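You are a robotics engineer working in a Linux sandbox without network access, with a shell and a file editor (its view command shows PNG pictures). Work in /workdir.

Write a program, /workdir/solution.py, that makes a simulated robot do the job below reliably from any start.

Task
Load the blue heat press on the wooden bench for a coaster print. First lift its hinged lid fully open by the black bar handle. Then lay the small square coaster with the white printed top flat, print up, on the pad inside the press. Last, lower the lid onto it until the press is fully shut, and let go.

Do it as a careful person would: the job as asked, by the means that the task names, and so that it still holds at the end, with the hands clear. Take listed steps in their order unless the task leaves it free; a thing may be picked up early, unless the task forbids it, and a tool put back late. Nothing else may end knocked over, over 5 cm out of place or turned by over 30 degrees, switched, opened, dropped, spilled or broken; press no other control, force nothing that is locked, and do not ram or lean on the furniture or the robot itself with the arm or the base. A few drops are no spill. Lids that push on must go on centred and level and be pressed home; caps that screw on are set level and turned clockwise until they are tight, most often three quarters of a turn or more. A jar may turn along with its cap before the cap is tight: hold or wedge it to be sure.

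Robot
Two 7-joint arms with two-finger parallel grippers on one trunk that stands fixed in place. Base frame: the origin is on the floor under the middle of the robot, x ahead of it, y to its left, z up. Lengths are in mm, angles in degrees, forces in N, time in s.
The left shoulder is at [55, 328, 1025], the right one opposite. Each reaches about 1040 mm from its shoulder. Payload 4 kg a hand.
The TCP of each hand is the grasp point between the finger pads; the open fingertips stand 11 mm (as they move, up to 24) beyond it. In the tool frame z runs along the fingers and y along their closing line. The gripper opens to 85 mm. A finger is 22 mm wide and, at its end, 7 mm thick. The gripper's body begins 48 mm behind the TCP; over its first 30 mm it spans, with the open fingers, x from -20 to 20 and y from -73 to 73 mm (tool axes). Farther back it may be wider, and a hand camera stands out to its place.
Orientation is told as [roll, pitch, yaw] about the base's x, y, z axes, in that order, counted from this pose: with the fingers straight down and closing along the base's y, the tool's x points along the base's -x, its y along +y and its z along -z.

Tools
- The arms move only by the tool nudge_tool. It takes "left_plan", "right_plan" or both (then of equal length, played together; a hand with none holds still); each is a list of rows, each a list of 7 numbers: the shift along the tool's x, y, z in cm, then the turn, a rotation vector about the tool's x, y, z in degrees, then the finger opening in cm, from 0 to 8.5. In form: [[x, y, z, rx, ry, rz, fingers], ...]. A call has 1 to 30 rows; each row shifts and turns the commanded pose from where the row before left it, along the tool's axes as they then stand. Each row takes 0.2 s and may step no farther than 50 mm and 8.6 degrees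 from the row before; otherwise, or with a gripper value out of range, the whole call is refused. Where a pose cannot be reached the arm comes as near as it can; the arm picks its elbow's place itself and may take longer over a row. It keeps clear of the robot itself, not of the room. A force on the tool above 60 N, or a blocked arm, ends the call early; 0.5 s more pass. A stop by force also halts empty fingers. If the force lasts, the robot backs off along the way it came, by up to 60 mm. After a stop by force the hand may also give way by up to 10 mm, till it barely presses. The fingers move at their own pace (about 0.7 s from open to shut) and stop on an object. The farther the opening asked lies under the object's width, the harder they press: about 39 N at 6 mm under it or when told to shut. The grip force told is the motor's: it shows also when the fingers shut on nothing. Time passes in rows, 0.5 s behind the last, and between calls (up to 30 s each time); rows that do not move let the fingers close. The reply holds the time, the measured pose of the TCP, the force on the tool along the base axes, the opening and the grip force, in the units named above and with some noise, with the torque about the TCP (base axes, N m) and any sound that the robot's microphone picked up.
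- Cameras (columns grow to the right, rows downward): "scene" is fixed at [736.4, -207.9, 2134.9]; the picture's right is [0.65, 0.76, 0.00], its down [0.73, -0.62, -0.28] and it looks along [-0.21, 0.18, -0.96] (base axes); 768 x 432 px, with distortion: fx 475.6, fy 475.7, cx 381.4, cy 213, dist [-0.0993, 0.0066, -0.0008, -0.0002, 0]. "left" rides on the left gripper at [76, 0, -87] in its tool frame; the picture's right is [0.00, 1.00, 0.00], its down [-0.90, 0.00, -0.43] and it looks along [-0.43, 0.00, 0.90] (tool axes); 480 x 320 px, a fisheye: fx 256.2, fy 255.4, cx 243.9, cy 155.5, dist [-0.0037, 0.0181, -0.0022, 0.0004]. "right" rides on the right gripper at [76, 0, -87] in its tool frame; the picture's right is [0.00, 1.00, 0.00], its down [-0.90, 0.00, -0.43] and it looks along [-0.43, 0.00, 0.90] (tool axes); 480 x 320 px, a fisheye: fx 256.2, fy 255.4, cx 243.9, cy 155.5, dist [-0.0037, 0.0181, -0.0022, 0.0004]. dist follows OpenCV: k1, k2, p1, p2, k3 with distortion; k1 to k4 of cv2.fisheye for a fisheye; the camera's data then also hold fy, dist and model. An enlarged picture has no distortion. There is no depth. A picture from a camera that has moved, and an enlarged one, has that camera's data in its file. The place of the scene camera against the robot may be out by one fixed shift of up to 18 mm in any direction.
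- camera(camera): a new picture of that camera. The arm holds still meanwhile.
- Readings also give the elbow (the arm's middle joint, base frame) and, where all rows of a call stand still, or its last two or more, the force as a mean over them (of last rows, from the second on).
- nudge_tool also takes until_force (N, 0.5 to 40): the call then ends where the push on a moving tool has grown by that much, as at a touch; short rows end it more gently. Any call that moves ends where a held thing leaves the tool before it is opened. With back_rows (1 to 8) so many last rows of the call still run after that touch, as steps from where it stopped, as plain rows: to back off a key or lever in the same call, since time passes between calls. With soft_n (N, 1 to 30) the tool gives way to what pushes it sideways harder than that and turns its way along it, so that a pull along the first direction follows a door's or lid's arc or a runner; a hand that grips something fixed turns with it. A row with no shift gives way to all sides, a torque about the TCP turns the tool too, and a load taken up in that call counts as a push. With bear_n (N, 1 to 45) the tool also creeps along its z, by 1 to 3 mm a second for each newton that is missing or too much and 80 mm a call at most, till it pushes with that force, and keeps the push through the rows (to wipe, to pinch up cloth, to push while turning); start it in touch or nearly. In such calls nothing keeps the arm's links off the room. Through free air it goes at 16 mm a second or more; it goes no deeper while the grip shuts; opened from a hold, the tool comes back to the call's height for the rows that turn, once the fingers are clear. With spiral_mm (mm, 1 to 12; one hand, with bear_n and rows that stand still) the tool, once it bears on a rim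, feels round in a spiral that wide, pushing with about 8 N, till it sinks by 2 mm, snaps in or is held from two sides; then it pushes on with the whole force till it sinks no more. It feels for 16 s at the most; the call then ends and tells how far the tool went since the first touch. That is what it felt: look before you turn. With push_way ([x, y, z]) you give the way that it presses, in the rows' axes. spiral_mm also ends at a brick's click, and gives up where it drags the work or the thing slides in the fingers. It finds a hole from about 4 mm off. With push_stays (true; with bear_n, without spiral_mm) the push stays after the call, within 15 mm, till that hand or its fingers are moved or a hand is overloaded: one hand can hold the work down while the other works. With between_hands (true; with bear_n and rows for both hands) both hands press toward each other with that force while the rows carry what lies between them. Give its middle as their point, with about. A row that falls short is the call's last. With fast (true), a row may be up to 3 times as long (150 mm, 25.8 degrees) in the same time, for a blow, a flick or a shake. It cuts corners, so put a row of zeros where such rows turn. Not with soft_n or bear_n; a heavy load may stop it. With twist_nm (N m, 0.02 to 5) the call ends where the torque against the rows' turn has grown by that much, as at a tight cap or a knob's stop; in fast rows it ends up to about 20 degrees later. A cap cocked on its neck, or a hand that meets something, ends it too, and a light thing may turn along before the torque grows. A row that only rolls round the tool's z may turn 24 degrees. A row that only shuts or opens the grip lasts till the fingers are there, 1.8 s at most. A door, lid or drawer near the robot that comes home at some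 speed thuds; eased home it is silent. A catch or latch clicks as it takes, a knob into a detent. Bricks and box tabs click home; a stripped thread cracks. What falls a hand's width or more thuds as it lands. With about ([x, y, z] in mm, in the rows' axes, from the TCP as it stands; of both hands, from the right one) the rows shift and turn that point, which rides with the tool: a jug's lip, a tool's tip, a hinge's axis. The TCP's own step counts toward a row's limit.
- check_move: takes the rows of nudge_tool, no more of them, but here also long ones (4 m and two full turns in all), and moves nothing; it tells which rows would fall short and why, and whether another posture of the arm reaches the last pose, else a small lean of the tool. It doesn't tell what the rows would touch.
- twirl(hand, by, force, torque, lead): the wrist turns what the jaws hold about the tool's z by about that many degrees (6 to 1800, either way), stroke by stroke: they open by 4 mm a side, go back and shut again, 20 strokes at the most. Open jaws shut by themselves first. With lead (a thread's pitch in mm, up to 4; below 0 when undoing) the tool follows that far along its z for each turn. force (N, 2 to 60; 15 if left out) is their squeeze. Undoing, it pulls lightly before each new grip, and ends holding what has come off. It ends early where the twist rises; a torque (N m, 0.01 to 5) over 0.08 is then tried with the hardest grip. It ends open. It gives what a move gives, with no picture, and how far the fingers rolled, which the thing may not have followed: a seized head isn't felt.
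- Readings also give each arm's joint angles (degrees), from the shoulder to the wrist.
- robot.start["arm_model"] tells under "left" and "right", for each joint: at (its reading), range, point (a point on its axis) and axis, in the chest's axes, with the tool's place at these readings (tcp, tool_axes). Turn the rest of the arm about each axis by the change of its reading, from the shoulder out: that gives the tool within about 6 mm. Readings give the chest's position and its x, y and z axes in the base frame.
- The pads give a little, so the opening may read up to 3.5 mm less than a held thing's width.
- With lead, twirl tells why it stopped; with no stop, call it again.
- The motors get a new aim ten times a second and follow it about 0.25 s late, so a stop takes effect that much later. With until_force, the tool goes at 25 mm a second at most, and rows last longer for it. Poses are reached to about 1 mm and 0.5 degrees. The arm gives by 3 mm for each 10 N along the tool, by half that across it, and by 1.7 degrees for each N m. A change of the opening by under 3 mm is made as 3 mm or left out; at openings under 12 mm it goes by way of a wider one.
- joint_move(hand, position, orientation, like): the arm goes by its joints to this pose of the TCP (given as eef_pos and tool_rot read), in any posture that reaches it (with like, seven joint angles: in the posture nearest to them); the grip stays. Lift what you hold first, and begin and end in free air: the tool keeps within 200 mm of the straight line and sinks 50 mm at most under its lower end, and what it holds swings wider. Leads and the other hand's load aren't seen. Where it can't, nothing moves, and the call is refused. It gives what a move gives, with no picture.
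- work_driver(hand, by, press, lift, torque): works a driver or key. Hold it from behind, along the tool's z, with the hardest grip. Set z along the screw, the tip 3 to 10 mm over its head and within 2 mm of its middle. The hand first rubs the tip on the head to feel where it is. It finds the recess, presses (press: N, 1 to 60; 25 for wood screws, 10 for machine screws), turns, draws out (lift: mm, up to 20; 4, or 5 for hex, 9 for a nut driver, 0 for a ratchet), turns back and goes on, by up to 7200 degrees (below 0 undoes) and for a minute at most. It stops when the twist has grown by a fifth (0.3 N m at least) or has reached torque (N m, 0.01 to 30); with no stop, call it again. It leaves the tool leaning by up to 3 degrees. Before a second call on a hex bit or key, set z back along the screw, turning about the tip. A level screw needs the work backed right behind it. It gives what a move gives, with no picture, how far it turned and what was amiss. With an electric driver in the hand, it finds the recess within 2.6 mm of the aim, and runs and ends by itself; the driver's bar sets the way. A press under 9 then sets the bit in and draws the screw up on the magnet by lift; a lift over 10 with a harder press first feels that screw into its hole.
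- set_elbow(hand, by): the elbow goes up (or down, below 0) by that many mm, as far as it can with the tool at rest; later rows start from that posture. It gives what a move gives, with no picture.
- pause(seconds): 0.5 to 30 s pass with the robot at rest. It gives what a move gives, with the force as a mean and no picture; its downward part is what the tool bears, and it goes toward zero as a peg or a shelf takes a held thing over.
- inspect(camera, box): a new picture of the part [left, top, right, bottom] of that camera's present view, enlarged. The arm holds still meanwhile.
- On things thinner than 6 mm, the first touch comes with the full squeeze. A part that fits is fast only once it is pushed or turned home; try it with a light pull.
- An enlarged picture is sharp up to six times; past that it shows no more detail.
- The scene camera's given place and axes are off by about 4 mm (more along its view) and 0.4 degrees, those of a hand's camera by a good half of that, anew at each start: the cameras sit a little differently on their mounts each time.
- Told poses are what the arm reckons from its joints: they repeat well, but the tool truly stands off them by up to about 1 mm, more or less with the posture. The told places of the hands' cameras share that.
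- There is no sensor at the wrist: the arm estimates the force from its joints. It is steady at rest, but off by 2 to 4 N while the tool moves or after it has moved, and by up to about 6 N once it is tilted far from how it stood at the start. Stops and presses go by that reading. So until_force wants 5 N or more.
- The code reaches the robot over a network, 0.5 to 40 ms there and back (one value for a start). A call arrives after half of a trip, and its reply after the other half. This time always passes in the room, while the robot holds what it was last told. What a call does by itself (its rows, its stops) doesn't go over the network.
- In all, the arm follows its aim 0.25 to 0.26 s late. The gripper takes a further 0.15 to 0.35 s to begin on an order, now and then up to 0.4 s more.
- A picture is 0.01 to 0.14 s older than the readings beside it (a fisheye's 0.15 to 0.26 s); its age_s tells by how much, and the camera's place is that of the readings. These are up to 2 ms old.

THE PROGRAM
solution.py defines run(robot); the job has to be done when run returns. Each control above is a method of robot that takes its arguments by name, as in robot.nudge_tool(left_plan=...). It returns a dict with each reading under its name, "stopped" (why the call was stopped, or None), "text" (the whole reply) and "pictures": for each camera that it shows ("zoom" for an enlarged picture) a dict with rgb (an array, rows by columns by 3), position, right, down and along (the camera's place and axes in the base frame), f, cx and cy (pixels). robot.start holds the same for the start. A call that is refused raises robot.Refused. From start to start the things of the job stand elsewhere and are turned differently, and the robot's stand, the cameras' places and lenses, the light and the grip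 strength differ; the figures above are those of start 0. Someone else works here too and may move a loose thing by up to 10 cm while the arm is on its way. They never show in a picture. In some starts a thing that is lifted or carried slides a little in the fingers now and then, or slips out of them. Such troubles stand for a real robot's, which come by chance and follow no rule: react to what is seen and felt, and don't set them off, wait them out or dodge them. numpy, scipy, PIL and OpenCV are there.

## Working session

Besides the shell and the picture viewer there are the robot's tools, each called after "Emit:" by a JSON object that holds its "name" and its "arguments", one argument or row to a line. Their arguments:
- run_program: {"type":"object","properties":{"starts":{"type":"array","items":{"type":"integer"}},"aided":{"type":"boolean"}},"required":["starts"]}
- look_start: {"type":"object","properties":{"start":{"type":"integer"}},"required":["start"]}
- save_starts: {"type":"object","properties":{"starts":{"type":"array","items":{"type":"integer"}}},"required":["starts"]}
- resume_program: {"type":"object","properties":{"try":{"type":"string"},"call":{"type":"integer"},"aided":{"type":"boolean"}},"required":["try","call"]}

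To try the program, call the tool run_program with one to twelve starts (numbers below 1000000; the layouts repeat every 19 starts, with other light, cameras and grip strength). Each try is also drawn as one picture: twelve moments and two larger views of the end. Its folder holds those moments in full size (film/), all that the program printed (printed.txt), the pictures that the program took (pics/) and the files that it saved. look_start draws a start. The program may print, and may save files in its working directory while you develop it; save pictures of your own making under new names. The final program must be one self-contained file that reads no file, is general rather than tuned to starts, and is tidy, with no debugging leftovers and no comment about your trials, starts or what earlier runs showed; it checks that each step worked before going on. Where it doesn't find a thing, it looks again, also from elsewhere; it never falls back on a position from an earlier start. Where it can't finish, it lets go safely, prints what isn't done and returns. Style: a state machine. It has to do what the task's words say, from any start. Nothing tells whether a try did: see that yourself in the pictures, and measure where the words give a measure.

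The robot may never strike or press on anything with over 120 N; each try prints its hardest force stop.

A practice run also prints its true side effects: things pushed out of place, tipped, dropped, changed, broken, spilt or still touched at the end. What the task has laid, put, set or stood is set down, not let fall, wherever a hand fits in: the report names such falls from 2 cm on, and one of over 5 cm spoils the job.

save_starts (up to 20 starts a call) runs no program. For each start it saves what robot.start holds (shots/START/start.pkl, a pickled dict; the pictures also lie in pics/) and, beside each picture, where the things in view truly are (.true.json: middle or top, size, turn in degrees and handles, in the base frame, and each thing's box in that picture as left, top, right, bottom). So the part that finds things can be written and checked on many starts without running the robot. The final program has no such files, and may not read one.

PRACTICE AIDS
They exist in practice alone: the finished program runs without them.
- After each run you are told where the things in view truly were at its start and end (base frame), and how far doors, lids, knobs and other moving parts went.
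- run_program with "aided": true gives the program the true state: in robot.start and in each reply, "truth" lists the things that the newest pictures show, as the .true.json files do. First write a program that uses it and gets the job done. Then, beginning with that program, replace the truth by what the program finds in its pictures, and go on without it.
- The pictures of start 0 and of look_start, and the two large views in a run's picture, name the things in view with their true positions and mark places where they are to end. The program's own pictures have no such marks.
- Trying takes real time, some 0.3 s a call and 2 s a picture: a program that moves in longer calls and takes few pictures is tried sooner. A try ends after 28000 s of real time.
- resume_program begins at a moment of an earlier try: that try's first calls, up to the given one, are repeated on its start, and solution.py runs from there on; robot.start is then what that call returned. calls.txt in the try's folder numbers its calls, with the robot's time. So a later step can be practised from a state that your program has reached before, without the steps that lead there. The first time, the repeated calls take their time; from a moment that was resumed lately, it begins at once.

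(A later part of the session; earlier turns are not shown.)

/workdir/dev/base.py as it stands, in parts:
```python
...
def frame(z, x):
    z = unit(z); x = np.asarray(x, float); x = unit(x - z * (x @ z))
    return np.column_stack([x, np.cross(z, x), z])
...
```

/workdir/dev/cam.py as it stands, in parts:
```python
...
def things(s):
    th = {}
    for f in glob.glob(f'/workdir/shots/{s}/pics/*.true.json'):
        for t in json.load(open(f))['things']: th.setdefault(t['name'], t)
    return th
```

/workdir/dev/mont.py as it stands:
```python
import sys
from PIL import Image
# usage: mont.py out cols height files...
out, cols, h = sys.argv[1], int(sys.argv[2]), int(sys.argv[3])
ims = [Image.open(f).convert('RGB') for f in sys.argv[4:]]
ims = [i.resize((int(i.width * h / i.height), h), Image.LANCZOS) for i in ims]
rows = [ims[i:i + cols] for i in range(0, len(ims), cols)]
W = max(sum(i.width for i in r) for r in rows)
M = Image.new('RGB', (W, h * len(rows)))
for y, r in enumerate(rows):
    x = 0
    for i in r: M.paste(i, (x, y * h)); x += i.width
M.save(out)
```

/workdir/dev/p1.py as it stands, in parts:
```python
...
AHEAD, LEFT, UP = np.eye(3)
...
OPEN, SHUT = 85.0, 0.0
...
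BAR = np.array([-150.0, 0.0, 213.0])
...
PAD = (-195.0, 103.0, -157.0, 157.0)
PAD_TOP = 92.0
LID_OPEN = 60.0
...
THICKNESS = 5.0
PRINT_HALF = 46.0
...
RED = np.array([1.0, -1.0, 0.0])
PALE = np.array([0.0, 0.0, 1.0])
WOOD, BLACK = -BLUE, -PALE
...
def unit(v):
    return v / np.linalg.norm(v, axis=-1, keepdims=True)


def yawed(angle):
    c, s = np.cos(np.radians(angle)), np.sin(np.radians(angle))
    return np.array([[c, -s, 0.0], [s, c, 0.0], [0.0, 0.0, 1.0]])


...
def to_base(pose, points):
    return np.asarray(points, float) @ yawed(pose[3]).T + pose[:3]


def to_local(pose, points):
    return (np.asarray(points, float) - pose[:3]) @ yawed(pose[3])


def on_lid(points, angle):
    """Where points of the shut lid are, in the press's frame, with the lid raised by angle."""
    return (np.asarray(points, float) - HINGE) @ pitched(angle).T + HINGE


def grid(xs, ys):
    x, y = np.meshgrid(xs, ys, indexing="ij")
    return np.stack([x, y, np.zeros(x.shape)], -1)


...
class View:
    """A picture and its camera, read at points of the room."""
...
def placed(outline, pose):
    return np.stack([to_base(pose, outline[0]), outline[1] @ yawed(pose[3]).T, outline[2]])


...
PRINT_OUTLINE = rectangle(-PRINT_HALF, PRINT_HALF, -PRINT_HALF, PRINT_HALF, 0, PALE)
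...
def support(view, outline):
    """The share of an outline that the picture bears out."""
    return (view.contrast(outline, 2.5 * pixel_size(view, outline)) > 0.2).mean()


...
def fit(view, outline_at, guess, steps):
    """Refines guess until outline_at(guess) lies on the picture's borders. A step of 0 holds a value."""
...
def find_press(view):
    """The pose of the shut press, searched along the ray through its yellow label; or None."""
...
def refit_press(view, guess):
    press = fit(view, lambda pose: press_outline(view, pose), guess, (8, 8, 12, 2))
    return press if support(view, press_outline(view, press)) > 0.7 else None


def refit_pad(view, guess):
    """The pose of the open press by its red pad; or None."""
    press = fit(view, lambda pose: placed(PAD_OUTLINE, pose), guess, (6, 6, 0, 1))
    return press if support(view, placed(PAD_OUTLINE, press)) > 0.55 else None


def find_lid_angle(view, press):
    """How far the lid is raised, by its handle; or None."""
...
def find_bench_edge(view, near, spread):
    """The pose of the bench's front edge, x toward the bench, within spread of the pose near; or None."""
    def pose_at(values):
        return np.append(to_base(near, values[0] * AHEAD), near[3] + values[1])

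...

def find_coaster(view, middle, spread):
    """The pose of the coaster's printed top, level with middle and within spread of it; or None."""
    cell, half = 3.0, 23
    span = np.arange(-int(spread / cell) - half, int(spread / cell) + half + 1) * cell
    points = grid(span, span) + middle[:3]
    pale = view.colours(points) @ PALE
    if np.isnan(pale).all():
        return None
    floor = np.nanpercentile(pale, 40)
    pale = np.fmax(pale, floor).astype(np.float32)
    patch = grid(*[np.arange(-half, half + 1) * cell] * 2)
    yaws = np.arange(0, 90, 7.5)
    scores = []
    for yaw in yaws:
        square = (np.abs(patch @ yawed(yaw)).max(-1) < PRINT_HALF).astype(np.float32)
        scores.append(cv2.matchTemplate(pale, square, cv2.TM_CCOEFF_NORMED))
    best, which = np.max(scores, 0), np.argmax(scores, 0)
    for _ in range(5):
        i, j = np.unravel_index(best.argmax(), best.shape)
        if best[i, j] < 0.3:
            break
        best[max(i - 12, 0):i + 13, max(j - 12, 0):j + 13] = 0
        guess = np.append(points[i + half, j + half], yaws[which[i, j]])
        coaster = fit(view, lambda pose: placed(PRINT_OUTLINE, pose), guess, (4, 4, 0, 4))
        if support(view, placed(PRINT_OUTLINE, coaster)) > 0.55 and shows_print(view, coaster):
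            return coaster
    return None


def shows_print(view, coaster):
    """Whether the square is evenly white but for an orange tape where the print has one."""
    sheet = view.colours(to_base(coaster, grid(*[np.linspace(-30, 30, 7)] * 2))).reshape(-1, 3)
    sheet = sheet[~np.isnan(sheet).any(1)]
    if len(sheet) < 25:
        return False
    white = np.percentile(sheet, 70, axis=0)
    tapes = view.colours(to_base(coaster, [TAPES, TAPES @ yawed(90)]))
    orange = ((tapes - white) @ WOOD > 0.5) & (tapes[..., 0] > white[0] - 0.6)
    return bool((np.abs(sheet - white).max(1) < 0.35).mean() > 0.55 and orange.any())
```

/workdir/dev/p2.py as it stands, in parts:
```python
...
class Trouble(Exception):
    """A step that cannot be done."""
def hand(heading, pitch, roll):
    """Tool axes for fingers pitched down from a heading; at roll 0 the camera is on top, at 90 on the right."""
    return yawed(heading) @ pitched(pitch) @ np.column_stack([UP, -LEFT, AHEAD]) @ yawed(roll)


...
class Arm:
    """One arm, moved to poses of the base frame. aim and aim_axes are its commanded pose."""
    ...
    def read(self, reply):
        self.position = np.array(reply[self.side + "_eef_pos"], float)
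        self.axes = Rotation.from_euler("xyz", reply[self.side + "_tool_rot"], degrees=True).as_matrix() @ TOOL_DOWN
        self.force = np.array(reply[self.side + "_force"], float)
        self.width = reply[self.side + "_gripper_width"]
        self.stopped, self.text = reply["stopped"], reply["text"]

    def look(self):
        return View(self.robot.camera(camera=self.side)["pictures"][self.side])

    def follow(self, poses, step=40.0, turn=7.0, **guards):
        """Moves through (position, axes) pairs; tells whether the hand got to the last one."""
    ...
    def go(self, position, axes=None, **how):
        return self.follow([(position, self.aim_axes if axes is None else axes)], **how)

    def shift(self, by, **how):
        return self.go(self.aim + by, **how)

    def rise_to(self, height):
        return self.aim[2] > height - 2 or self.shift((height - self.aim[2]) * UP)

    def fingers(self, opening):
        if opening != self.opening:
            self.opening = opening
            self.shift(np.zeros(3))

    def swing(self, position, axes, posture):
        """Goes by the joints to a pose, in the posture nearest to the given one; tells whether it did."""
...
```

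```bash
cd /workdir; python3 - <<'E'
import sys; sys.path.insert(0,'dev')
import cam; print(cam.things(4)['tumbler press'])
s=open('dev/p1.py').read()
a=s.index('def find_coaster'); b=s.index('def shows_print')
s=s[:a]+'''def find_coaster(view, near, spread):
    """The pose of the coaster's printed top, level with the pose near and within spread of it; or None."""
    for guess in [*white_squares(view, near[:3], spread), near]:
        coaster = fit(view, lambda pose: placed(PRINT_OUTLINE, pose), guess, (4, 4, 0, 4))
        if support(view, placed(PRINT_OUTLINE, coaster)) > 0.6 and shows_print(view, coaster):
            return coaster
    return None


def white_squares(view, middle, spread):
    """Rough poses of the patches that look most like the print, the best first."""
    cell, half = 3.0, 23
    span = np.arange(-int(spread / cell) - half, int(spread / cell) + half + 1) * cell
    points = grid(span, span) + middle
    pale = view.colours(points) @ PALE
    if np.isnan(pale).all():
        return
    pale = np.fmax(pale, np.nanpercentile(pale, 40)).astype(np.float32)
    patch = grid(*[np.arange(-half, half + 1) * cell] * 2)
    yaws = np.arange(0, 90, 7.5)
    squares = [(np.abs(patch @ yawed(yaw)).max(-1) < PRINT_HALF).astype(np.float32) for yaw in yaws]
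    scores = np.array([cv2.matchTemplate(pale, square, cv2.TM_CCOEFF_NORMED) for square in squares])
    for _ in range(5):
        k, i, j = np.unravel_index(scores.argmax(), scores.shape)
        if scores[k, i, j] < 0.3:
            return
        scores[:, max(i - 12, 0):i + 13, max(j - 12, 0):j + 13] = 0
        yield np.append(points[i + half, j + half], yaws[k])


'''+s[b:]
s=s.replace('''def to_local(pose, points):''','''def moved(pose, by):
    """The pose shifted along its own axes."""
    return np.append(to_base(pose, by), pose[3])


def to_local(pose, points):''')
s=s.replace("return np.append(to_base(near, values[0] * AHEAD), near[3] + values[1])","return moved(near, values[0] * AHEAD) + (0, 0, 0, values[1])")
open('dev/p1.py','w').write(s)
E
cat > dev/p3.py <<'E'


# ---------------------------------------------------------------- sliding on the bench

# The shut hand as balls in the tool frame: middle and radius of knuckles, body and camera.
HAND_BALLS = (((0, 45, -50), 22), ((0, -45, -50), 22), ((0, 0, -110), 45), ((76, 0, -87), 28))
FINGERTIP = 24.0
COASTER_RADIUS = 71.0
TOUCH_INSET = 16.0


class Room:
    """How far each place of the bench is from anything that stands on it, in the frame of its edge."""

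    CELL = 5.0
    XS, YS = np.arange(-200, 600, CELL), np.arange(-700, 700, CELL)

    def __init__(self, views, edge, coaster):
        self.edge = edge
        local = grid(self.XS, self.YS)
        points = to_base(edge, local)
        free = (local[..., 0] < 10) | (np.abs(to_local(coaster, points)[..., :2]).max(-1) < PRINT_HALF + 10)
        usual = (np.abs(local[..., 0] - 150) < 130) & (np.linalg.norm(points - coaster[:3], axis=-1) < 250)
        for view in views:
            colours = view.colours(points)
            warm = usual & (colours @ WOOD > 0.3)
            if warm.any():
                off = colours - np.median(colours[warm], axis=0)
                free |= (np.abs(off @ WOOD) < 0.2) & (np.abs(off @ RED) < 0.12) & (np.abs(off[..., 0]) < 0.7)
        speck = cv2.getStructuringElement(cv2.MORPH_ELLIPSE, (7, 7))
        blocked = cv2.morphologyEx((~free).astype(np.uint8), cv2.MORPH_OPEN, speck)
        self.distance = self.CELL * cv2.distanceTransform(1 - blocked, cv2.DIST_L2, 5)

    def gap(self, places, axes):
        """The least gap round the coaster at places, and round a hand with these axes that presses on it."""
        tool = places + TOUCH_INSET * AHEAD
        to_edge = yawed(self.edge[3]).T @ axes
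        balls = [(places, COASTER_RADIUS)] + [(tool + to_edge @ middle, radius) for middle, radius in HAND_BALLS]
        gaps = []
        for middles, radius in balls:
            i = np.clip((middles[..., 0] - self.XS[0]) / self.CELL + 0.5, 0, len(self.XS) - 1).astype(int)
            j = np.clip((middles[..., 1] - self.YS[0]) / self.CELL + 0.5, 0, len(self.YS) - 1).astype(int)
            gaps.append(self.distance[i, j] - radius)
        return np.array(gaps)

    def crowding(self, places, axes):
        return ((np.maximum(40 - self.gap(places, axes), 0) / 12) ** 2).sum(0)

    def leg_cost(self, a, b, axes):
        places = a[..., None, :] + np.linspace(0.05, 0.95, 10)[:, None] * (b - a)[..., None, :]
        return np.linalg.norm(b - a, axis=-1) * (1 + self.crowding(places, axes).mean(-1))

    def route(self, start, goals, axes):
        """The cost and the first stop of the best way, of one or two legs, from start to one of the goals."""
        inland = grid(np.arange(30, max(start[0], 150) + 40, 20), start[1] + np.arange(-240, 241, 20))
        stops = np.vstack([goals, inland.reshape(-1, 3)])
        first = self.leg_cost(start * (1, 1, 0), stops, axes) + 15 * (np.arange(len(stops)) >= len(goals))
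        second = self.leg_cost(stops[:, None], goals[None], axes) + 60 * self.crowding(goals, axes)
        second[:len(goals)][~np.eye(len(goals), dtype=bool)] = np.inf
        costs = first + second.min(1) + 60 * self.crowding(start, axes)
        return costs.min(), stops[costs.argmin()]


# ---------------------------------------------------------------- the job

UPRIGHT_POSTURE = [0.0, 10.0, 0.0, 85.0, 0.0, 70.0, -15.0]
PINCH_POSTURE = [-70.0, 30.0, -10.0, 120.0, -60.0, 90.0, -85.0]

# The fingers cage the bar at a slant, beside its middle, so the knuckles stay off the rising lid.
BAR_GRIP = BAR - 40 * LEFT
BAR_PITCH, BAR_ROLL, BAR_WIDE, BAR_CAGED = 32.0, -40.0, 82.0, 63.0
BAR_STANDOFF = 90.0
# Places of the right hand in the press's frame.
OVER_LID, OVER_PAD, CLEAR_OF_LID = (-230, 0, 380), (-270, 20, 350), (-250, -40, 505)
PAD_MIDDLE = np.array([-48.0, 0.0, PAD_TOP + THICKNESS])

# The coaster is pinched with its middle INSET inside the bench's edge and LEAD ahead of the fingertips.
INSET, LEAD = 11.0, 25.0
PINCH_HEADING, PINCH_OPENING, PINCH_STANDOFF = -65.0, 30.0, 80.0
HOVER, CARRY, HIGH = 190.0, 215.0, 330.0


def need(condition, trouble):
    if not condition:
        raise Trouble(trouble)


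class Job:
    """The state machine. Each state does a step, checks it and returns the next state."""

    def __init__(self, robot):
        self.robot = robot
        self.left, self.right = Arm(robot, "left"), Arm(robot, "right")
        joints = np.array(robot.start["arm_model"]["left"]["point"], float)
        self.shoulder = joints[1] + robot.start["chest position"]
        self.hand_length = np.linalg.norm(joints[5] - robot.start["arm_model"]["left"]["tcp"])
        self.homes = {arm: arm.position + 150 * UP for arm in (self.left, self.right)}
        self.press = self.pad = self.edge = self.coaster = self.grasp = None
        self.lid = 0.0
        self.views = []
        self.undone = ["open the lid", "lay the coaster on the pad", "shut the lid"]

    def run(self):
        state, visits = self.get_ready, {}
        try:
            while state:
                visits[state] = visits.get(state, 0) + 1
                limit = 16 if state in (self.inspect, self.slide) else 6
                need(visits[state] <= limit, f"the step '{state.__name__}' keeps failing")
                LOG(self, state)
                state = state()
        except (Trouble, self.robot.Refused) as trouble:
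            self.let_go()
            print(f"Not done: {', '.join(self.undone)} ({trouble}).")
        else:
            print("Done: the coaster lies on the pad and the press is shut.")

    def finished(self, step):
        if step in self.undone:
            self.undone.remove(step)

    # ------------------------------------------------------------ the press and its lid

    def get_ready(self):
        self.press = find_press(View(self.robot.start["pictures"]["scene"]))
        for arm in (self.left, self.right):
            self.go_home(arm)
        return self.locate_press

    def go_home(self, arm):
        home = self.homes[arm]
        arm.rise_to(home[2])
        need(arm.swing(home, hand(0, 65, 0), UPRIGHT_POSTURE), f"the {arm.side} arm cannot turn upright")

    def locate_press(self):
        arm = self.right
        for aside in (0, 250, -250):
            if self.press is None:
                arm.go(self.homes[arm] + (60, aside, 80), hand(0, 55, 0))
                self.press = find_press(arm.look())
        need(self.press is not None, "the press is not in sight")
        arm.go(to_base(self.press, OVER_LID), hand(self.press[3], 55, 0))
        self.press = find_press(arm.look())
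        return self.locate_press if self.press is None else self.measure_hinge

    def measure_hinge(self):
        self.face_bar()
        self.press = refit_press(self.right.look(), self.press)
        return self.locate_press if self.press is None else self.open_lid

    def open_lid(self):
        self.turn_lid(LID_OPEN)
        if self.lid < LID_OPEN - 1.5:
            return self.open_lid
        self.finished("open the lid")
        self.pad = self.press
        self.right.go(to_base(self.press, CLEAR_OF_LID))
        return self.check_pad

    def shut_lid(self):
        if self.lid > LID_OPEN / 2:
            self.right.go(to_base(self.press, CLEAR_OF_LID), self.bar_axes())
        clicked = self.turn_lid(0.0)
        if self.lid > (1.5 if clicked else 0.6):
            return self.shut_lid
        self.finished("shut the lid")
        self.right.shift(100 * UP - 40 * AHEAD)
        return None

    def bar_axes(self):
        return hand(self.press[3], BAR_PITCH, BAR_ROLL)

    def bar_at(self, angle):
        return to_base(self.press, on_lid(BAR_GRIP, angle))

    def face_bar(self):
        self.right.opening = BAR_WIDE
        axes = self.bar_axes()
        self.right.go(self.bar_at(self.lid) - BAR_STANDOFF * axes[:, 2], axes)

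    def read_lid(self):
        """Measures the lid's angle from where the right hand is, else from higher up."""
        angle = find_lid_angle(self.right.look(), self.press)
        if angle is None:
            self.right.go(to_base(self.press, CLEAR_OF_LID), self.bar_axes())
            angle = find_lid_angle(self.right.look(), self.press)
        need(angle is not None, "the lid's handle is not in sight")
        self.lid = angle
        LOG(self, 'lid', round(angle, 2))

    def turn_lid(self, stop):
        """Leads the lid by its bar up to the stop at this angle and lets go; tells whether it clicked."""
        arm, axes = self.right, self.bar_axes()
        self.face_bar()
        self.read_lid()
        self.face_bar()
        clicked = False
        if arm.go(self.bar_at(self.lid), step=5, until_force=15):
            arm.fingers(BAR_CAGED)
            LOG(self, 'caged')
            way = 1 if stop > 0 else -1
            near = way * max(way * self.lid, way * stop - 4)
            if arm.follow([(self.bar_at(angle), axes) for angle in np.linspace(self.lid, near, 29)[1:]]):
                LOG(self, 'near')
                arm.follow([(self.bar_at(angle), axes) for angle in np.linspace(near, stop + 3 * way, 18)[1:]],
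                           until_force=12)
                clicked = "click" in arm.text
                LOG(self, 'stop', clicked)
                arm.go(self.bar_at(stop + 0.3))
            arm.fingers(BAR_WIDE)
        arm.shift(-BAR_STANDOFF * axes[:, 2], step=20)
        self.read_lid()
        return clicked

    # ------------------------------------------------------------ finding the coaster

    def watch_pad(self):
        """A picture of the pad from the right hand; it also renews the pad's pose."""
        self.right.opening = OPEN
        self.right.go(to_base(self.press, OVER_PAD), hand(self.press[3], 55, 0))
        view = self.right.look()
        pad = refit_pad(view, self.pad)
        if pad is not None:
            self.pad = pad
        LOG(self, 'pad', pad)
        return view

    def check_pad(self):
        coaster = find_coaster(self.watch_pad(), moved(self.pad, PAD_MIDDLE), 170)
        LOG(self, 'on pad', coaster)
        if coaster is None:
            return self.survey
        self.coaster = coaster
        if np.linalg.norm(to_local(self.pad, coaster[:3]) - PAD_MIDDLE) > 20:
            return self.centre
        self.finished("lay the coaster on the pad")
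        return self.shut_lid

    def survey(self):
        """Looks down on the bench beside the press for the coaster, the bench's edge and what stands there."""
        self.left.opening = OPEN
        self.left.rise_to(self.pad[2] + HIGH - 40)
        self.views = []
        for aside in (430, 700, 280):
            self.left.go(to_base(self.pad, (-255, aside, HIGH - 40)), hand(self.pad[3], 65, 0))
            view = self.left.look()
            self.views.append(view)
            self.edge = find_bench_edge(view, moved(self.pad, (-300, aside, 0)), 90)
            self.coaster = find_coaster(view, moved(self.pad, (-100, aside, THICKNESS)), 360)
            LOG(self, 'edge', self.edge, 'coaster', self.coaster)
            if self.edge is not None and self.coaster is not None:
                return self.inspect
        need(self.coaster is not None, "the coaster is not in sight")
        raise Trouble("the bench's edge is not in sight")

    def inspect(self):
        """Looks at the coaster from right above it."""
        arm = self.left
        arm.opening = SHUT
        arm.rise_to(self.edge[2] + HOVER)
        arm.go(self.coaster[:3] + HOVER * UP, self.upright(0))
        view = arm.look()
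        coaster = find_coaster(view, self.coaster, 130)
        LOG(self, 'coaster', coaster)
        if coaster is None:
            return self.survey
        self.coaster = coaster
        self.views.append(view)
        place = to_local(self.edge, coaster[:3])
        if place[0] < 40:
            edge = find_bench_edge(view, moved(self.edge, place[1] * LEFT), 8)
            self.edge = self.edge if edge is None else edge
            LOG(self, 'edge', edge)
        return self.pinch if self.overhangs(5) else self.slide

    # ------------------------------------------------------------ sliding the coaster

    def upright(self, yaw):
        """The left hand upright over the coaster, camera toward yaw, leaning out as far as the reach needs."""
        outward = (self.coaster[:3] - self.shoulder) * (1, 1, 0)
        lean = np.arcsin(np.clip((np.linalg.norm(outward) - 560) / self.hand_length, 0, 0.6))
        return Rotation.from_rotvec(lean * np.cross(unit(outward), UP)).as_matrix() @ hand(yaw, 90, 0)

    def pinch_pose(self, place):
        """The tool's pose for pinching a coaster at this place of the edge's frame, fingertips off the bench."""
        along = yawed(PINCH_HEADING) @ AHEAD
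        tip_x = -17.0
        tip_y = place[1] - (LEAD - along[0] * (place[0] - tip_x)) / along[1]
        position = to_base(self.edge, np.array([tip_x, tip_y, THICKNESS / 2]) - FINGERTIP * along)
        return position, hand(self.edge[3] + PINCH_HEADING, 0, 90)

    def wrist_room(self, place):
        """How far the wrist stays from the shoulder while the coaster is lifted from this place."""
        position, axes = self.pinch_pose(place)
        wrist = position - self.hand_length * axes[:, 2] - self.shoulder
        return np.hypot(wrist[0], wrist[1]) if wrist[1] > 100 else 0

    def pinch_places(self):
        places = grid([INSET], np.arange(-500, 500, 10))[0]
        places = np.array([place for place in places if 300 < self.wrist_room(place) < 470])
        need(len(places), "the bench's edge is out of reach")
        return places

    def overhangs(self, slack):
        place = to_local(self.edge, self.coaster[:3])
        return abs(place[0] - INSET) < slack and 292 < self.wrist_room(place) < 490

    def press_on(self, arm, spot, axes):
        """Sets the shut fingertips on a spot with a light push; gives the height at which they touched, or None."""
        lowest = FINGERTIP * axes[:, 2] - (11 * abs(axes[2, 0]) + 7 * abs(axes[2, 1])) * UP
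        if not arm.go(spot - lowest + 14 * UP, axes, step=25):
            return None
        arm.shift(-26 * UP, step=2, until_force=6)
        if not arm.stopped:
            return None
        height = arm.position[2] + lowest[2]
        arm.shift(-3 * UP)
        LOG(self, 'touch', round(height, 1))
        return height

    def finger_offset(self, arm):
        """Where the fingertips stand on the coaster, from its middle."""
        return (arm.position + FINGERTIP * arm.axes[:, 2] - self.coaster[:3]) * (1, 1, 0)

    def slide(self):
        """Draws the coaster under the fingertips round what is in the way, until it overhangs the edge."""
        arm, inward = self.left, yawed(self.edge[3]) @ AHEAD
        room, goals = Room(self.views, self.edge, self.coaster), self.pinch_places()
        start = to_local(self.edge, self.coaster[:3])
        yaw = min(range(-105, 106, 15), key=lambda yaw: room.route(start, goals, self.upright(yaw))[0] + abs(yaw) / 2)
        axes = self.upright(yaw)
        LOG(self, 'yaw', yaw, room.gap(start, axes), room=room)
        spot = self.coaster[:3] + TOUCH_INSET * inward
        arm.go(spot + HOVER * UP, axes)
        top = self.press_on(arm, spot, axes)
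        for _ in range(0 if top is None else 6):
            coaster = find_coaster(arm.look(), self.coaster, 40)
            LOG(self, 'coaster', coaster)
            if coaster is None:
                break
            self.coaster = coaster
            offset = self.finger_offset(arm)
            if np.linalg.norm(offset) > 34:
                break
            self.set_bench_height(top - THICKNESS)
            if self.overhangs(2) or offset @ inward < 0:
                break
            place = to_local(self.edge, coaster[:3])
            leg = (to_base(self.edge, room.route(place, goals, axes)[1]) - coaster[:3]) * (1, 1, 0)
            leg *= min(1, 150 / np.linalg.norm(leg))
            LOG(self, 'leg', leg, 'offset', offset)
            self.coaster[:3] += leg
            if not arm.shift(leg, step=10):
                break
        self.lift_fingers(arm)
        return self.inspect

    def set_bench_height(self, height):
        self.pad = np.r_[self.pad[:2], height, self.pad[3]]
        self.edge[2], self.coaster[2] = height, height + THICKNESS

    def lift_fingers(self, arm):
        arm.shift(12 * UP, step=4)

    def centre(self):
        """Draws the coaster from the pad's rim to its middle with the right hand's fingertips."""
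        arm, axes = self.right, hand(self.pad[3], 55, 0)
        middle = to_base(self.pad, PAD_MIDDLE)
        spot = self.coaster[:3] + TOUCH_INSET * unit(middle - self.coaster[:3])
        arm.opening = SHUT
        arm.go(spot - 110 * axes[:, 2], axes)
        top = self.press_on(arm, spot, axes)
        for _ in range(0 if top is None else 3):
            coaster = find_coaster(arm.look(), self.coaster, 40)
            LOG(self, 'coaster', coaster)
            if coaster is None:
                break
            self.coaster = coaster
            leg = (middle - coaster[:3]) * (1, 1, 0)
            if np.linalg.norm(leg) < 6 or np.linalg.norm(self.finger_offset(arm)) > 40:
                break
            self.coaster[:3] += leg
            if not arm.shift(leg, step=8):
                break
        self.lift_fingers(arm)
        arm.shift(-110 * axes[:, 2])
        return self.check_pad

    # ------------------------------------------------------------ carrying the coaster

    def holding(self):
        return self.grasp is not None and 1.5 < self.left.width < THICKNESS + 4

    def pinch(self):
        arm = self.left
        position, axes = self.pinch_pose(to_local(self.edge, self.coaster[:3]))
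        standoff = position - PINCH_STANDOFF * axes[:, 2]
        arm.opening = PINCH_OPENING
        arm.rise_to(self.edge[2] + HIGH)
        need(arm.swing(standoff + HIGH * UP, axes, PINCH_POSTURE), "the left hand cannot turn level")
        LOG(self, 'swung')
        arm.go(standoff + 140 * UP)
        seen = find_coaster(arm.look(), self.coaster, 40)
        LOG(self, 'seen', seen)
        if seen is None or np.linalg.norm(seen[:3] - self.coaster[:3]) > 12:
            return self.withdraw
        if not arm.go(standoff, step=20):
            return self.withdraw
        LOG(self, 'standoff')
        arm.go(position, step=5, until_force=8)
        LOG(self, 'in')
        self.grasp = arm.aim, axes
        arm.fingers(SHUT)
        if self.holding():
            return self.carry
        self.release()
        return self.withdraw

    def carry(self):
        """Lifts the coaster straight up and brings it over the pad's left rim."""
        arm = self.left
        offset = (self.coaster[:3] - arm.aim) @ arm.aim_axes * (1, 0, 1)
        axes = hand(self.pad[3] - 90, 0, 90)
        over = to_base(self.pad, (PAD_MIDDLE[0], PAD[3], PAD_TOP + 30)) - axes @ offset
        high = self.edge[2] + CARRY
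        legs = [(arm.aim + 20 * UP, arm.aim_axes, 7), (np.append(arm.aim[:2], high), arm.aim_axes, 25),
                (np.append(over[:2], high), axes, 25), (over, axes, 20)]
        for position, leg_axes, step in legs:
            arrived = arm.go(position, leg_axes, step=step)
            LOG(self, 'leg')
            if not self.holding():
                return self.withdraw
            need(arrived or arm.go(position, leg_axes, step=step), "the left hand cannot reach the pad")
        self.coaster = np.append(over + axes @ offset + THICKNESS / 2 * UP, self.coaster[3] - 90 - PINCH_HEADING)
        return self.lay

    def lay(self):
        """Sets the coaster on the pad, its middle inside the rim and the fingers outside."""
        arm = self.left
        coaster = find_coaster(self.watch_pad(), self.coaster, 60)
        LOG(self, 'in hand', coaster)
        arm.shift(np.zeros(3))
        if not self.holding():
            return self.withdraw
        need(coaster is not None, "the coaster is not seen in the hand")
        lead = (coaster[:3] - arm.position) @ arm.axes[:, 2] - FINGERTIP
        place = to_base(self.pad, (PAD_MIDDLE[0], PAD[3] - max(lead - 8, 12), PAD_TOP + THICKNESS))
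        arm.shift(place - coaster[:3] + 8 * UP, step=10)
        arm.shift(-8.5 * UP, step=2, until_force=6)
        LOG(self, 'down', round(lead, 1))
        self.release()
        return self.withdraw

    def release(self):
        self.grasp = None
        self.left.fingers(22.0)
        self.left.shift(-PINCH_STANDOFF * self.left.aim_axes[:, 2], step=15)

    def withdraw(self):
        """Takes the empty left hand up, away from the press and upright again."""
        arm = self.left
        self.grasp = None
        arm.rise_to(self.edge[2] + HIGH)
        arm.go(np.append(self.homes[arm][:2], arm.aim[2]))
        LOG(self, 'back')
        self.go_home(arm)
        return self.check_pad

    def let_go(self):
        """Puts a held coaster back where it was taken. Every other state ends with its hand free."""
        if self.holding():
            position, axes = self.grasp
            self.left.rise_to(self.edge[2] + CARRY)
            self.left.go(np.append(position[:2], self.left.aim[2]), axes, step=25)
            self.left.go(position, step=5, until_force=8)
            self.release()
            self.left.rise_to(self.edge[2] + CARRY)


def run(robot):
    Job(robot).run()
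E
cat > dev/log.py <<'E'


def LOG(job, *a, room=None):
    import sys
    def f(x):
        if isinstance(x, np.ndarray): return '[' + ' '.join('%.1f' % v for v in x.ravel()) + ']'
        return getattr(x, '__name__', str(x))
    arm = job.__dict__.get('_arm')
    arm = Arm.LAST
    s = ' '.join(f(x) for x in a)
    if arm is not None:
        r = arm.RAW
        s += ' | t%.0f %s p%s F%s w%.1f q%s %s' % (r['t'], arm.side[0], [round(v) for v in arm.position], [round(v) for v in arm.force], arm.width, [round(v) for v in r[arm.side + '_joint angles']], (arm.stopped or '')[:70])
    open('log.txt', 'a').write(s.replace(', ', ' ') + '\n')
    if room is not None:
        job._n = job.__dict__.get('_n', 0) + 1
        cv2.imwrite('room%d.png' % job._n, np.clip(room.distance[::-1, ::-1] * 2, 0, 255).astype(np.uint8))
    if callable(a[0]): TRACE.append(a[0].__name__)


TRACE = []
Arm.LAST = None
_read = Arm.read
def _read2(self, reply):
    _read(self, reply); self.RAW = reply; Arm.LAST = self
    extra = [l for l in reply['text'].split('\n') if 'heard' in l or 'reach' in l or 'stopped' in l or 'short' in l]
    if extra: open('log.txt', 'a').write('     ! t%.0f %s\n' % (reply['t'], ' / '.join(extra)[:220]))
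Arm.read = _read2
_run = run
def run(robot):
    _run(robot); print(' '.join(TRACE))
E
cat > dev/build.sh <<'E'
#!/bin/bash
# dev build (with logging) or "final"
cd /workdir
if [ "$1" = final ]; then cat dev/p1.py dev/p2.py dev/p3.py | grep -v '^ *LOG(' > solution.py
else cat dev/p1.py dev/p2.py dev/p3.py dev/log.py > solution.py; fi
python3 -c "import ast;ast.parse(open('/workdir/solution.py').read())" && wc -l solution.py
E
chmod +x dev/build.sh; dev/build.sh; python3 /tmp/t1.py 2>&1 | tail -3 | cut -c1-200
```

```text
{'name': 'tumbler press', 'centre': [740.0, 532.0, 975.0], 'size': [284.0, 200.0, 150.0], 'yaw': -90.0, 'tilt': 0, 'foot_top_z': [900.0, 1050.0]}
892 solution.py
    return np.asarray(points, float) @ yawed(pose[3]).T + pose[:3]
                                             ~~~~^^^
IndexError: index 3 is out of bounds for axis 0 with size 3
```

Emit:
{"name": "run_program", "arguments": {
  "starts": [0,4]
}}

```text
start 0: the program ran to its end; ended at 231 s after 169 calls; force stops 0; side effects: none; picture: runs/012_start0/film.png
truly, at the start (base frame, mm): heat press lid middle [712.0, -200.0, 1024.0], turned to -0.0 degrees (shut 0.0, open 60.0); wood coaster middle [541.0, 315.0, 902.0], turned 160.0 degrees; steel tumbler middle [560.0, 450.0, 965.0], turned 0.0 degrees; heat press power switch middle [503.0, -80.0, 948.0], turned to -20.0 degrees (shut -20.0, open 20.0); heat press middle [750.0, -200.0, 975.0], turned -90.0 degrees
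truly, at the end (base frame, mm): heat press lid middle [791.0, -200.0, 1215.0], turned to 59.0 degrees (shut 0.0, open 60.0); wood coaster middle [542.0, 315.0, 902.0], turned 160.0 degrees; heat press pad top [700.0, -200.0, 992.0], turned -90.0 degrees; steel tumbler middle [560.0, 450.0, 965.0], turned 0.0 degrees; tumbler press power switch middle [763.0, 495.0, 959.0], turned to -20.0 degrees (shut -20.0, open 20.0); heat press power switch middle [503.0, -80.0, 948.0], turned to -20.0 degrees (shut -20.0, open 20.0); tumbler press middle [840.0, 582.0, 975.0], turned -90.0 degrees; heat press middle [750.0, -200.0, 975.0], turned -90.0 degrees; steel tumbler middle [560.0, 750.0, 965.0], turned 0.0 degrees
truly, parts that move: heat press lid turns from 0 (shut) to 60 (open) degrees: -0 at the start, -0 to 59.9 on the way, 59 at the end; heat press power switch turns from -20 (shut) to 20 (open) degrees: -20 at the start, -20 to -20 on the way, -20 at the end; tumbler press power switch turns from -20 (shut) to 20 (open) degrees: -20 at the start, -20 to -20 on the way, -20 at the end; tumbler press clamp turns from 0 (shut) to 100 (open) degrees: 100 at the start, 100 to 100 on the way, 100 at the end
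Not done: lay the coaster on the pad, shut the lid (the step 'inspect' keeps failing).
get_ready locate_press measure_hinge open_lid check_pad survey inspect slide inspect slide inspect slide inspect slide inspect slide inspect slide inspect slide inspect slide inspect slide inspect slide inspect slide inspect slide inspect slide inspect slide inspect slide inspect slide

start 4: the program ran to its end; ended at 236 s after 167 calls; force stops 0; side effects: none; picture: runs/012_start4/film.png
truly, at the start (base frame, mm): heat press lid middle [612.0, -250.0, 1024.0], turned to -0.0 degrees (shut 0.0, open 60.0); wood coaster middle [487.0, 34.0, 902.0], turned 81.0 degrees; steel tumbler middle [460.0, 400.0, 965.0], turned 0.0 degrees; heat press power switch middle [403.0, -130.0, 948.0], turned to -20.0 degrees (shut -20.0, open 20.0); heat press middle [650.0, -250.0, 975.0], turned -90.0 degrees; tumbler press power switch middle [663.0, 445.0, 959.0], turned to -20.0 degrees (shut -20.0, open 20.0); steel tumbler middle [460.0, 700.0, 965.0], turned 0.0 degrees; tumbler press middle [740.0, 532.0, 975.0], turned -90.0 degrees
truly, at the end (base frame, mm): heat press lid middle [692.0, -250.0, 1217.0], turned to 59.5 degrees (shut 0.0, open 60.0); wood coaster middle [487.0, 34.0, 902.0], turned 81.0 degrees; heat press pad top [600.0, -250.0, 992.0], turned -90.0 degrees; heat press power switch middle [403.0, -130.0, 948.0], turned to -20.0 degrees (shut -20.0, open 20.0); heat press middle [650.0, -250.0, 975.0], turned -90.0 degrees; steel tumbler middle [460.0, 400.0, 965.0], turned 0.0 degrees
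truly, parts that move: heat press lid turns from 0 (shut) to 60 (open) degrees: -0 at the start, -0 to 60 on the way, 59.5 at the end; heat press power switch turns from -20 (shut) to 20 (open) degrees: -20 at the start, -20 to -20 on the way, -20 at the end; tumbler press power switch turns from -20 (shut) to 20 (open) degrees: -20 at the start, -20 to -20 on the way, -20 at the end
Not done: lay the coaster on the pad, shut the lid (the step 'inspect' keeps failing).
get_ready locate_press measure_hinge open_lid check_pad survey inspect slide inspect slide inspect slide inspect slide inspect slide inspect slide inspect slide inspect slide inspect slide inspect slide inspect slide inspect slide inspect slide inspect slide inspect slide inspect slide
```

```bash
cd /workdir; ls runs/012_start0 | head -30; head -40 runs/012_start0/log.txt | cut -c1-220; python3 dev/mont.py /tmp/m1.png 4 320 $(ls runs/012_start0/pics/*_left.png | head -4 | tail -3) runs/012_start0/room1.png $(ls runs/012_start4/pics/*_left.png | head -4 | tail -3) runs/012_start4/room1.png
```

```text
calls.txt
film
film.png
log.txt
pics
printed.txt
room1.png
room10.png
room11.png
room12.png
room13.png
room14.png
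room15.png
room16.png
room2.png
room3.png
room4.png
room5.png
room6.png
room7.png
room8.png
room9.png
solution.py
get_ready | t0 r p[374 -335 1129] F[0 0 0] w85.2 q[-110 -22 -76 90 -22 95 -148] 
locate_press | t29 r p[374 -335 1279] F[0 1 3] w85.2 q[-8 -14 -3 80 -3 89 4] 
measure_hinge | t31 r p[514 -204 1308] F[1 3 -1] w85.2 q[1 3 -25 66 16 80 -25] 
open_lid | t35 r p[526 -237 1156] F[0 4 0] w82.4 q[-8 -10 -27 121 47 17 -19] 
lid 0.12 | t36 r p[526 -238 1157] F[0 4 0] w82.4 q[-8 -10 -26 121 46 17 -18] 
caged | t42 r p[602 -238 1111] F[2 1 1] w63.6 q[-19 7 -41 117 90 21 -57] 
near | t48 r p[794 -237 1346] F[-3 0 -2] w64.0 q[-7 31 -46 42 48 60 14] 
     ! t52 stopped in row 16 (right hand): the force on the tool changed by as much as was asked; the commanded pose now lies on the row's line, as far along as the tool got
stop False | t52 r p[824 -237 1354] F[2 3 0] w63.6 q[-1 38 -45 27 49 66 21] stopped in row 16 (right hand): the force on the tool changed by as mu
lid 59.24 | t56 r p[740 -238 1405] F[0 3 2] w82.4 q[-6 26 -46 38 44 68 18] 
check_pad | t58 r p[501 -238 1402] F[2 1 -1] w82.0 q[-30 -15 -34 76 -2 59 33] 
pad [751.8 -195.5 897.1 -0.1] | t60 r p[482 -178 1246] F[0 0 1] w85.2 q[-54 -8 -72 81 5 68 -21] 
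on pad None | t60 r p[482 -178 1246] F[0 0 1] w85.2 q[-54 -8 -72 81 5 68 -21] 
survey | t60 r p[482 -178 1246] F[0 0 1] w85.2 q[-54 -8 -72 81 5 68 -21] 
edge None coaster [545.4 316.4 902.1 71.3] | t62 l p[496 236 1188] F[0 1 0] w85.2 q[-2 2 -19 84 8 70 -18] 
edge [461.9 504.9 897.1 0.0] coaster [544.2 315.8 902.1 70.6] | t65 l p[498 504 1186] F[0 1 -1] w85.2 q[-26 5 5 80 -13 73 32] 
inspect | t65 l p[498 504 1186] F[0 1 -1] w85.2 q[-26 5 5 80 -13 73 32] 
coaster [544.0 314.4 902.1 70.0] | t67 l p[544 314 1091] F[0 0 -1] w0.0 q[0 24 -4 67 2 89 -3] 
slide | t67 l p[544 314 1091] F[0 0 -1] w0.0 q[0 24 -4 67 2 89 -3] 
yaw 0 [36.0 128.0 38.0 60.0 92.8] | t67 l p[544 314 1091] F[0 0 -1] w0.0 q[0 24 -4 67 2 89 -3] 
     ! t74 stopped in row 10 (left hand): the force on the tool changed by as much as was asked; the commanded pose now lies on the row's line, as far along as the tool got
touch 904.6 | t74 l p[559 314 929] F[0 -1 4] w0.0 q[0 32 -3 86 2 62 -3] 
coaster None | t74 l p[559 314 929] F[0 -1 4] w0.0 q[0 32 -3 86 2 62 -3] 
inspect | t76 l p[559 313 938] F[0 -1 -1] w0.0 q[0 31 -3 85 2 64 -3] 
coaster [541.8 314.9 902.1 70.1] | t78 l p[545 315 1092] F[0 0 -1] w0.0 q[0 24 -3 68 1 88 -2] 
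slide | t78 l p[545 315 1092] F[0 0 -1] w0.0 q[0 24 -3 68 1 88 -2] 
yaw 0 [36.0 128.0 38.0 60.0 92.8] | t78 l p[545 315 1092] F[0 0 -1] w0.0 q[0 24 -3 68 1 88 -2] 
     ! t84 stopped in row 10 (left hand): the force on the tool changed by as much as was asked; the commanded pose now lies on the row's line, as far along as the tool got
touch 904.5 | t84 l p[557 315 928] F[-1 0 6] w0.0 q[0 32 -3 86 1 62 -3] 
coaster None | t84 l p[557 315 928] F[-1 0 6] w0.0 q[0 32 -3 86 1 62 -3] 
inspect | t86 l p[558 315 938] F[1 0 0] w0.0 q[0 31 -3 85 1 64 -2] 
coaster [542.6 315.5 902.1 71.2] | t88 l p[543 315 1091] F[0 0 0] w0.0 q[0 24 -3 68 1 89 -2] 
slide | t88 l p[543 315 1091] F[0 0 0] w0.0 q[0 24 -3 68 1 89 -2] 
yaw 0 [36.0 128.0 38.0 60.0 95.8] | t88 l p[543 315 1091] F[0 0 0] w0.0 q[0 24 -3 68 1 89 -2] 
     ! t94 stopped in row 9 (left hand): the force on the tool changed by as much as was asked; the commanded pose now lies on the row's line, as far along as the tool got
touch 904.5 | t94 l p[560 316 928] F[-2 1 5] w0.0 q[0 32 -2 86 2 63 -3] 
coaster None | t94 l p[560 316 928] F[-2 1 5] w0.0 q[0 32 -2 86 2 63 -3] 
inspect | t96 l p[559 316 937] F[-1 0 0] w0.0 q[0 31 -2 85 1 64 -3] 
coaster [541.3 315.4 902.1 71.0] | t98 l p[542 314 1092] F[-1 -1 -1] w0.0 q[0 24 -2 68 1 88 -2] 
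slide | t98 l p[542 314 1092] F[-1 -1 -1] w0.0 q[0 24 -2 68 1 88 -2] 
```

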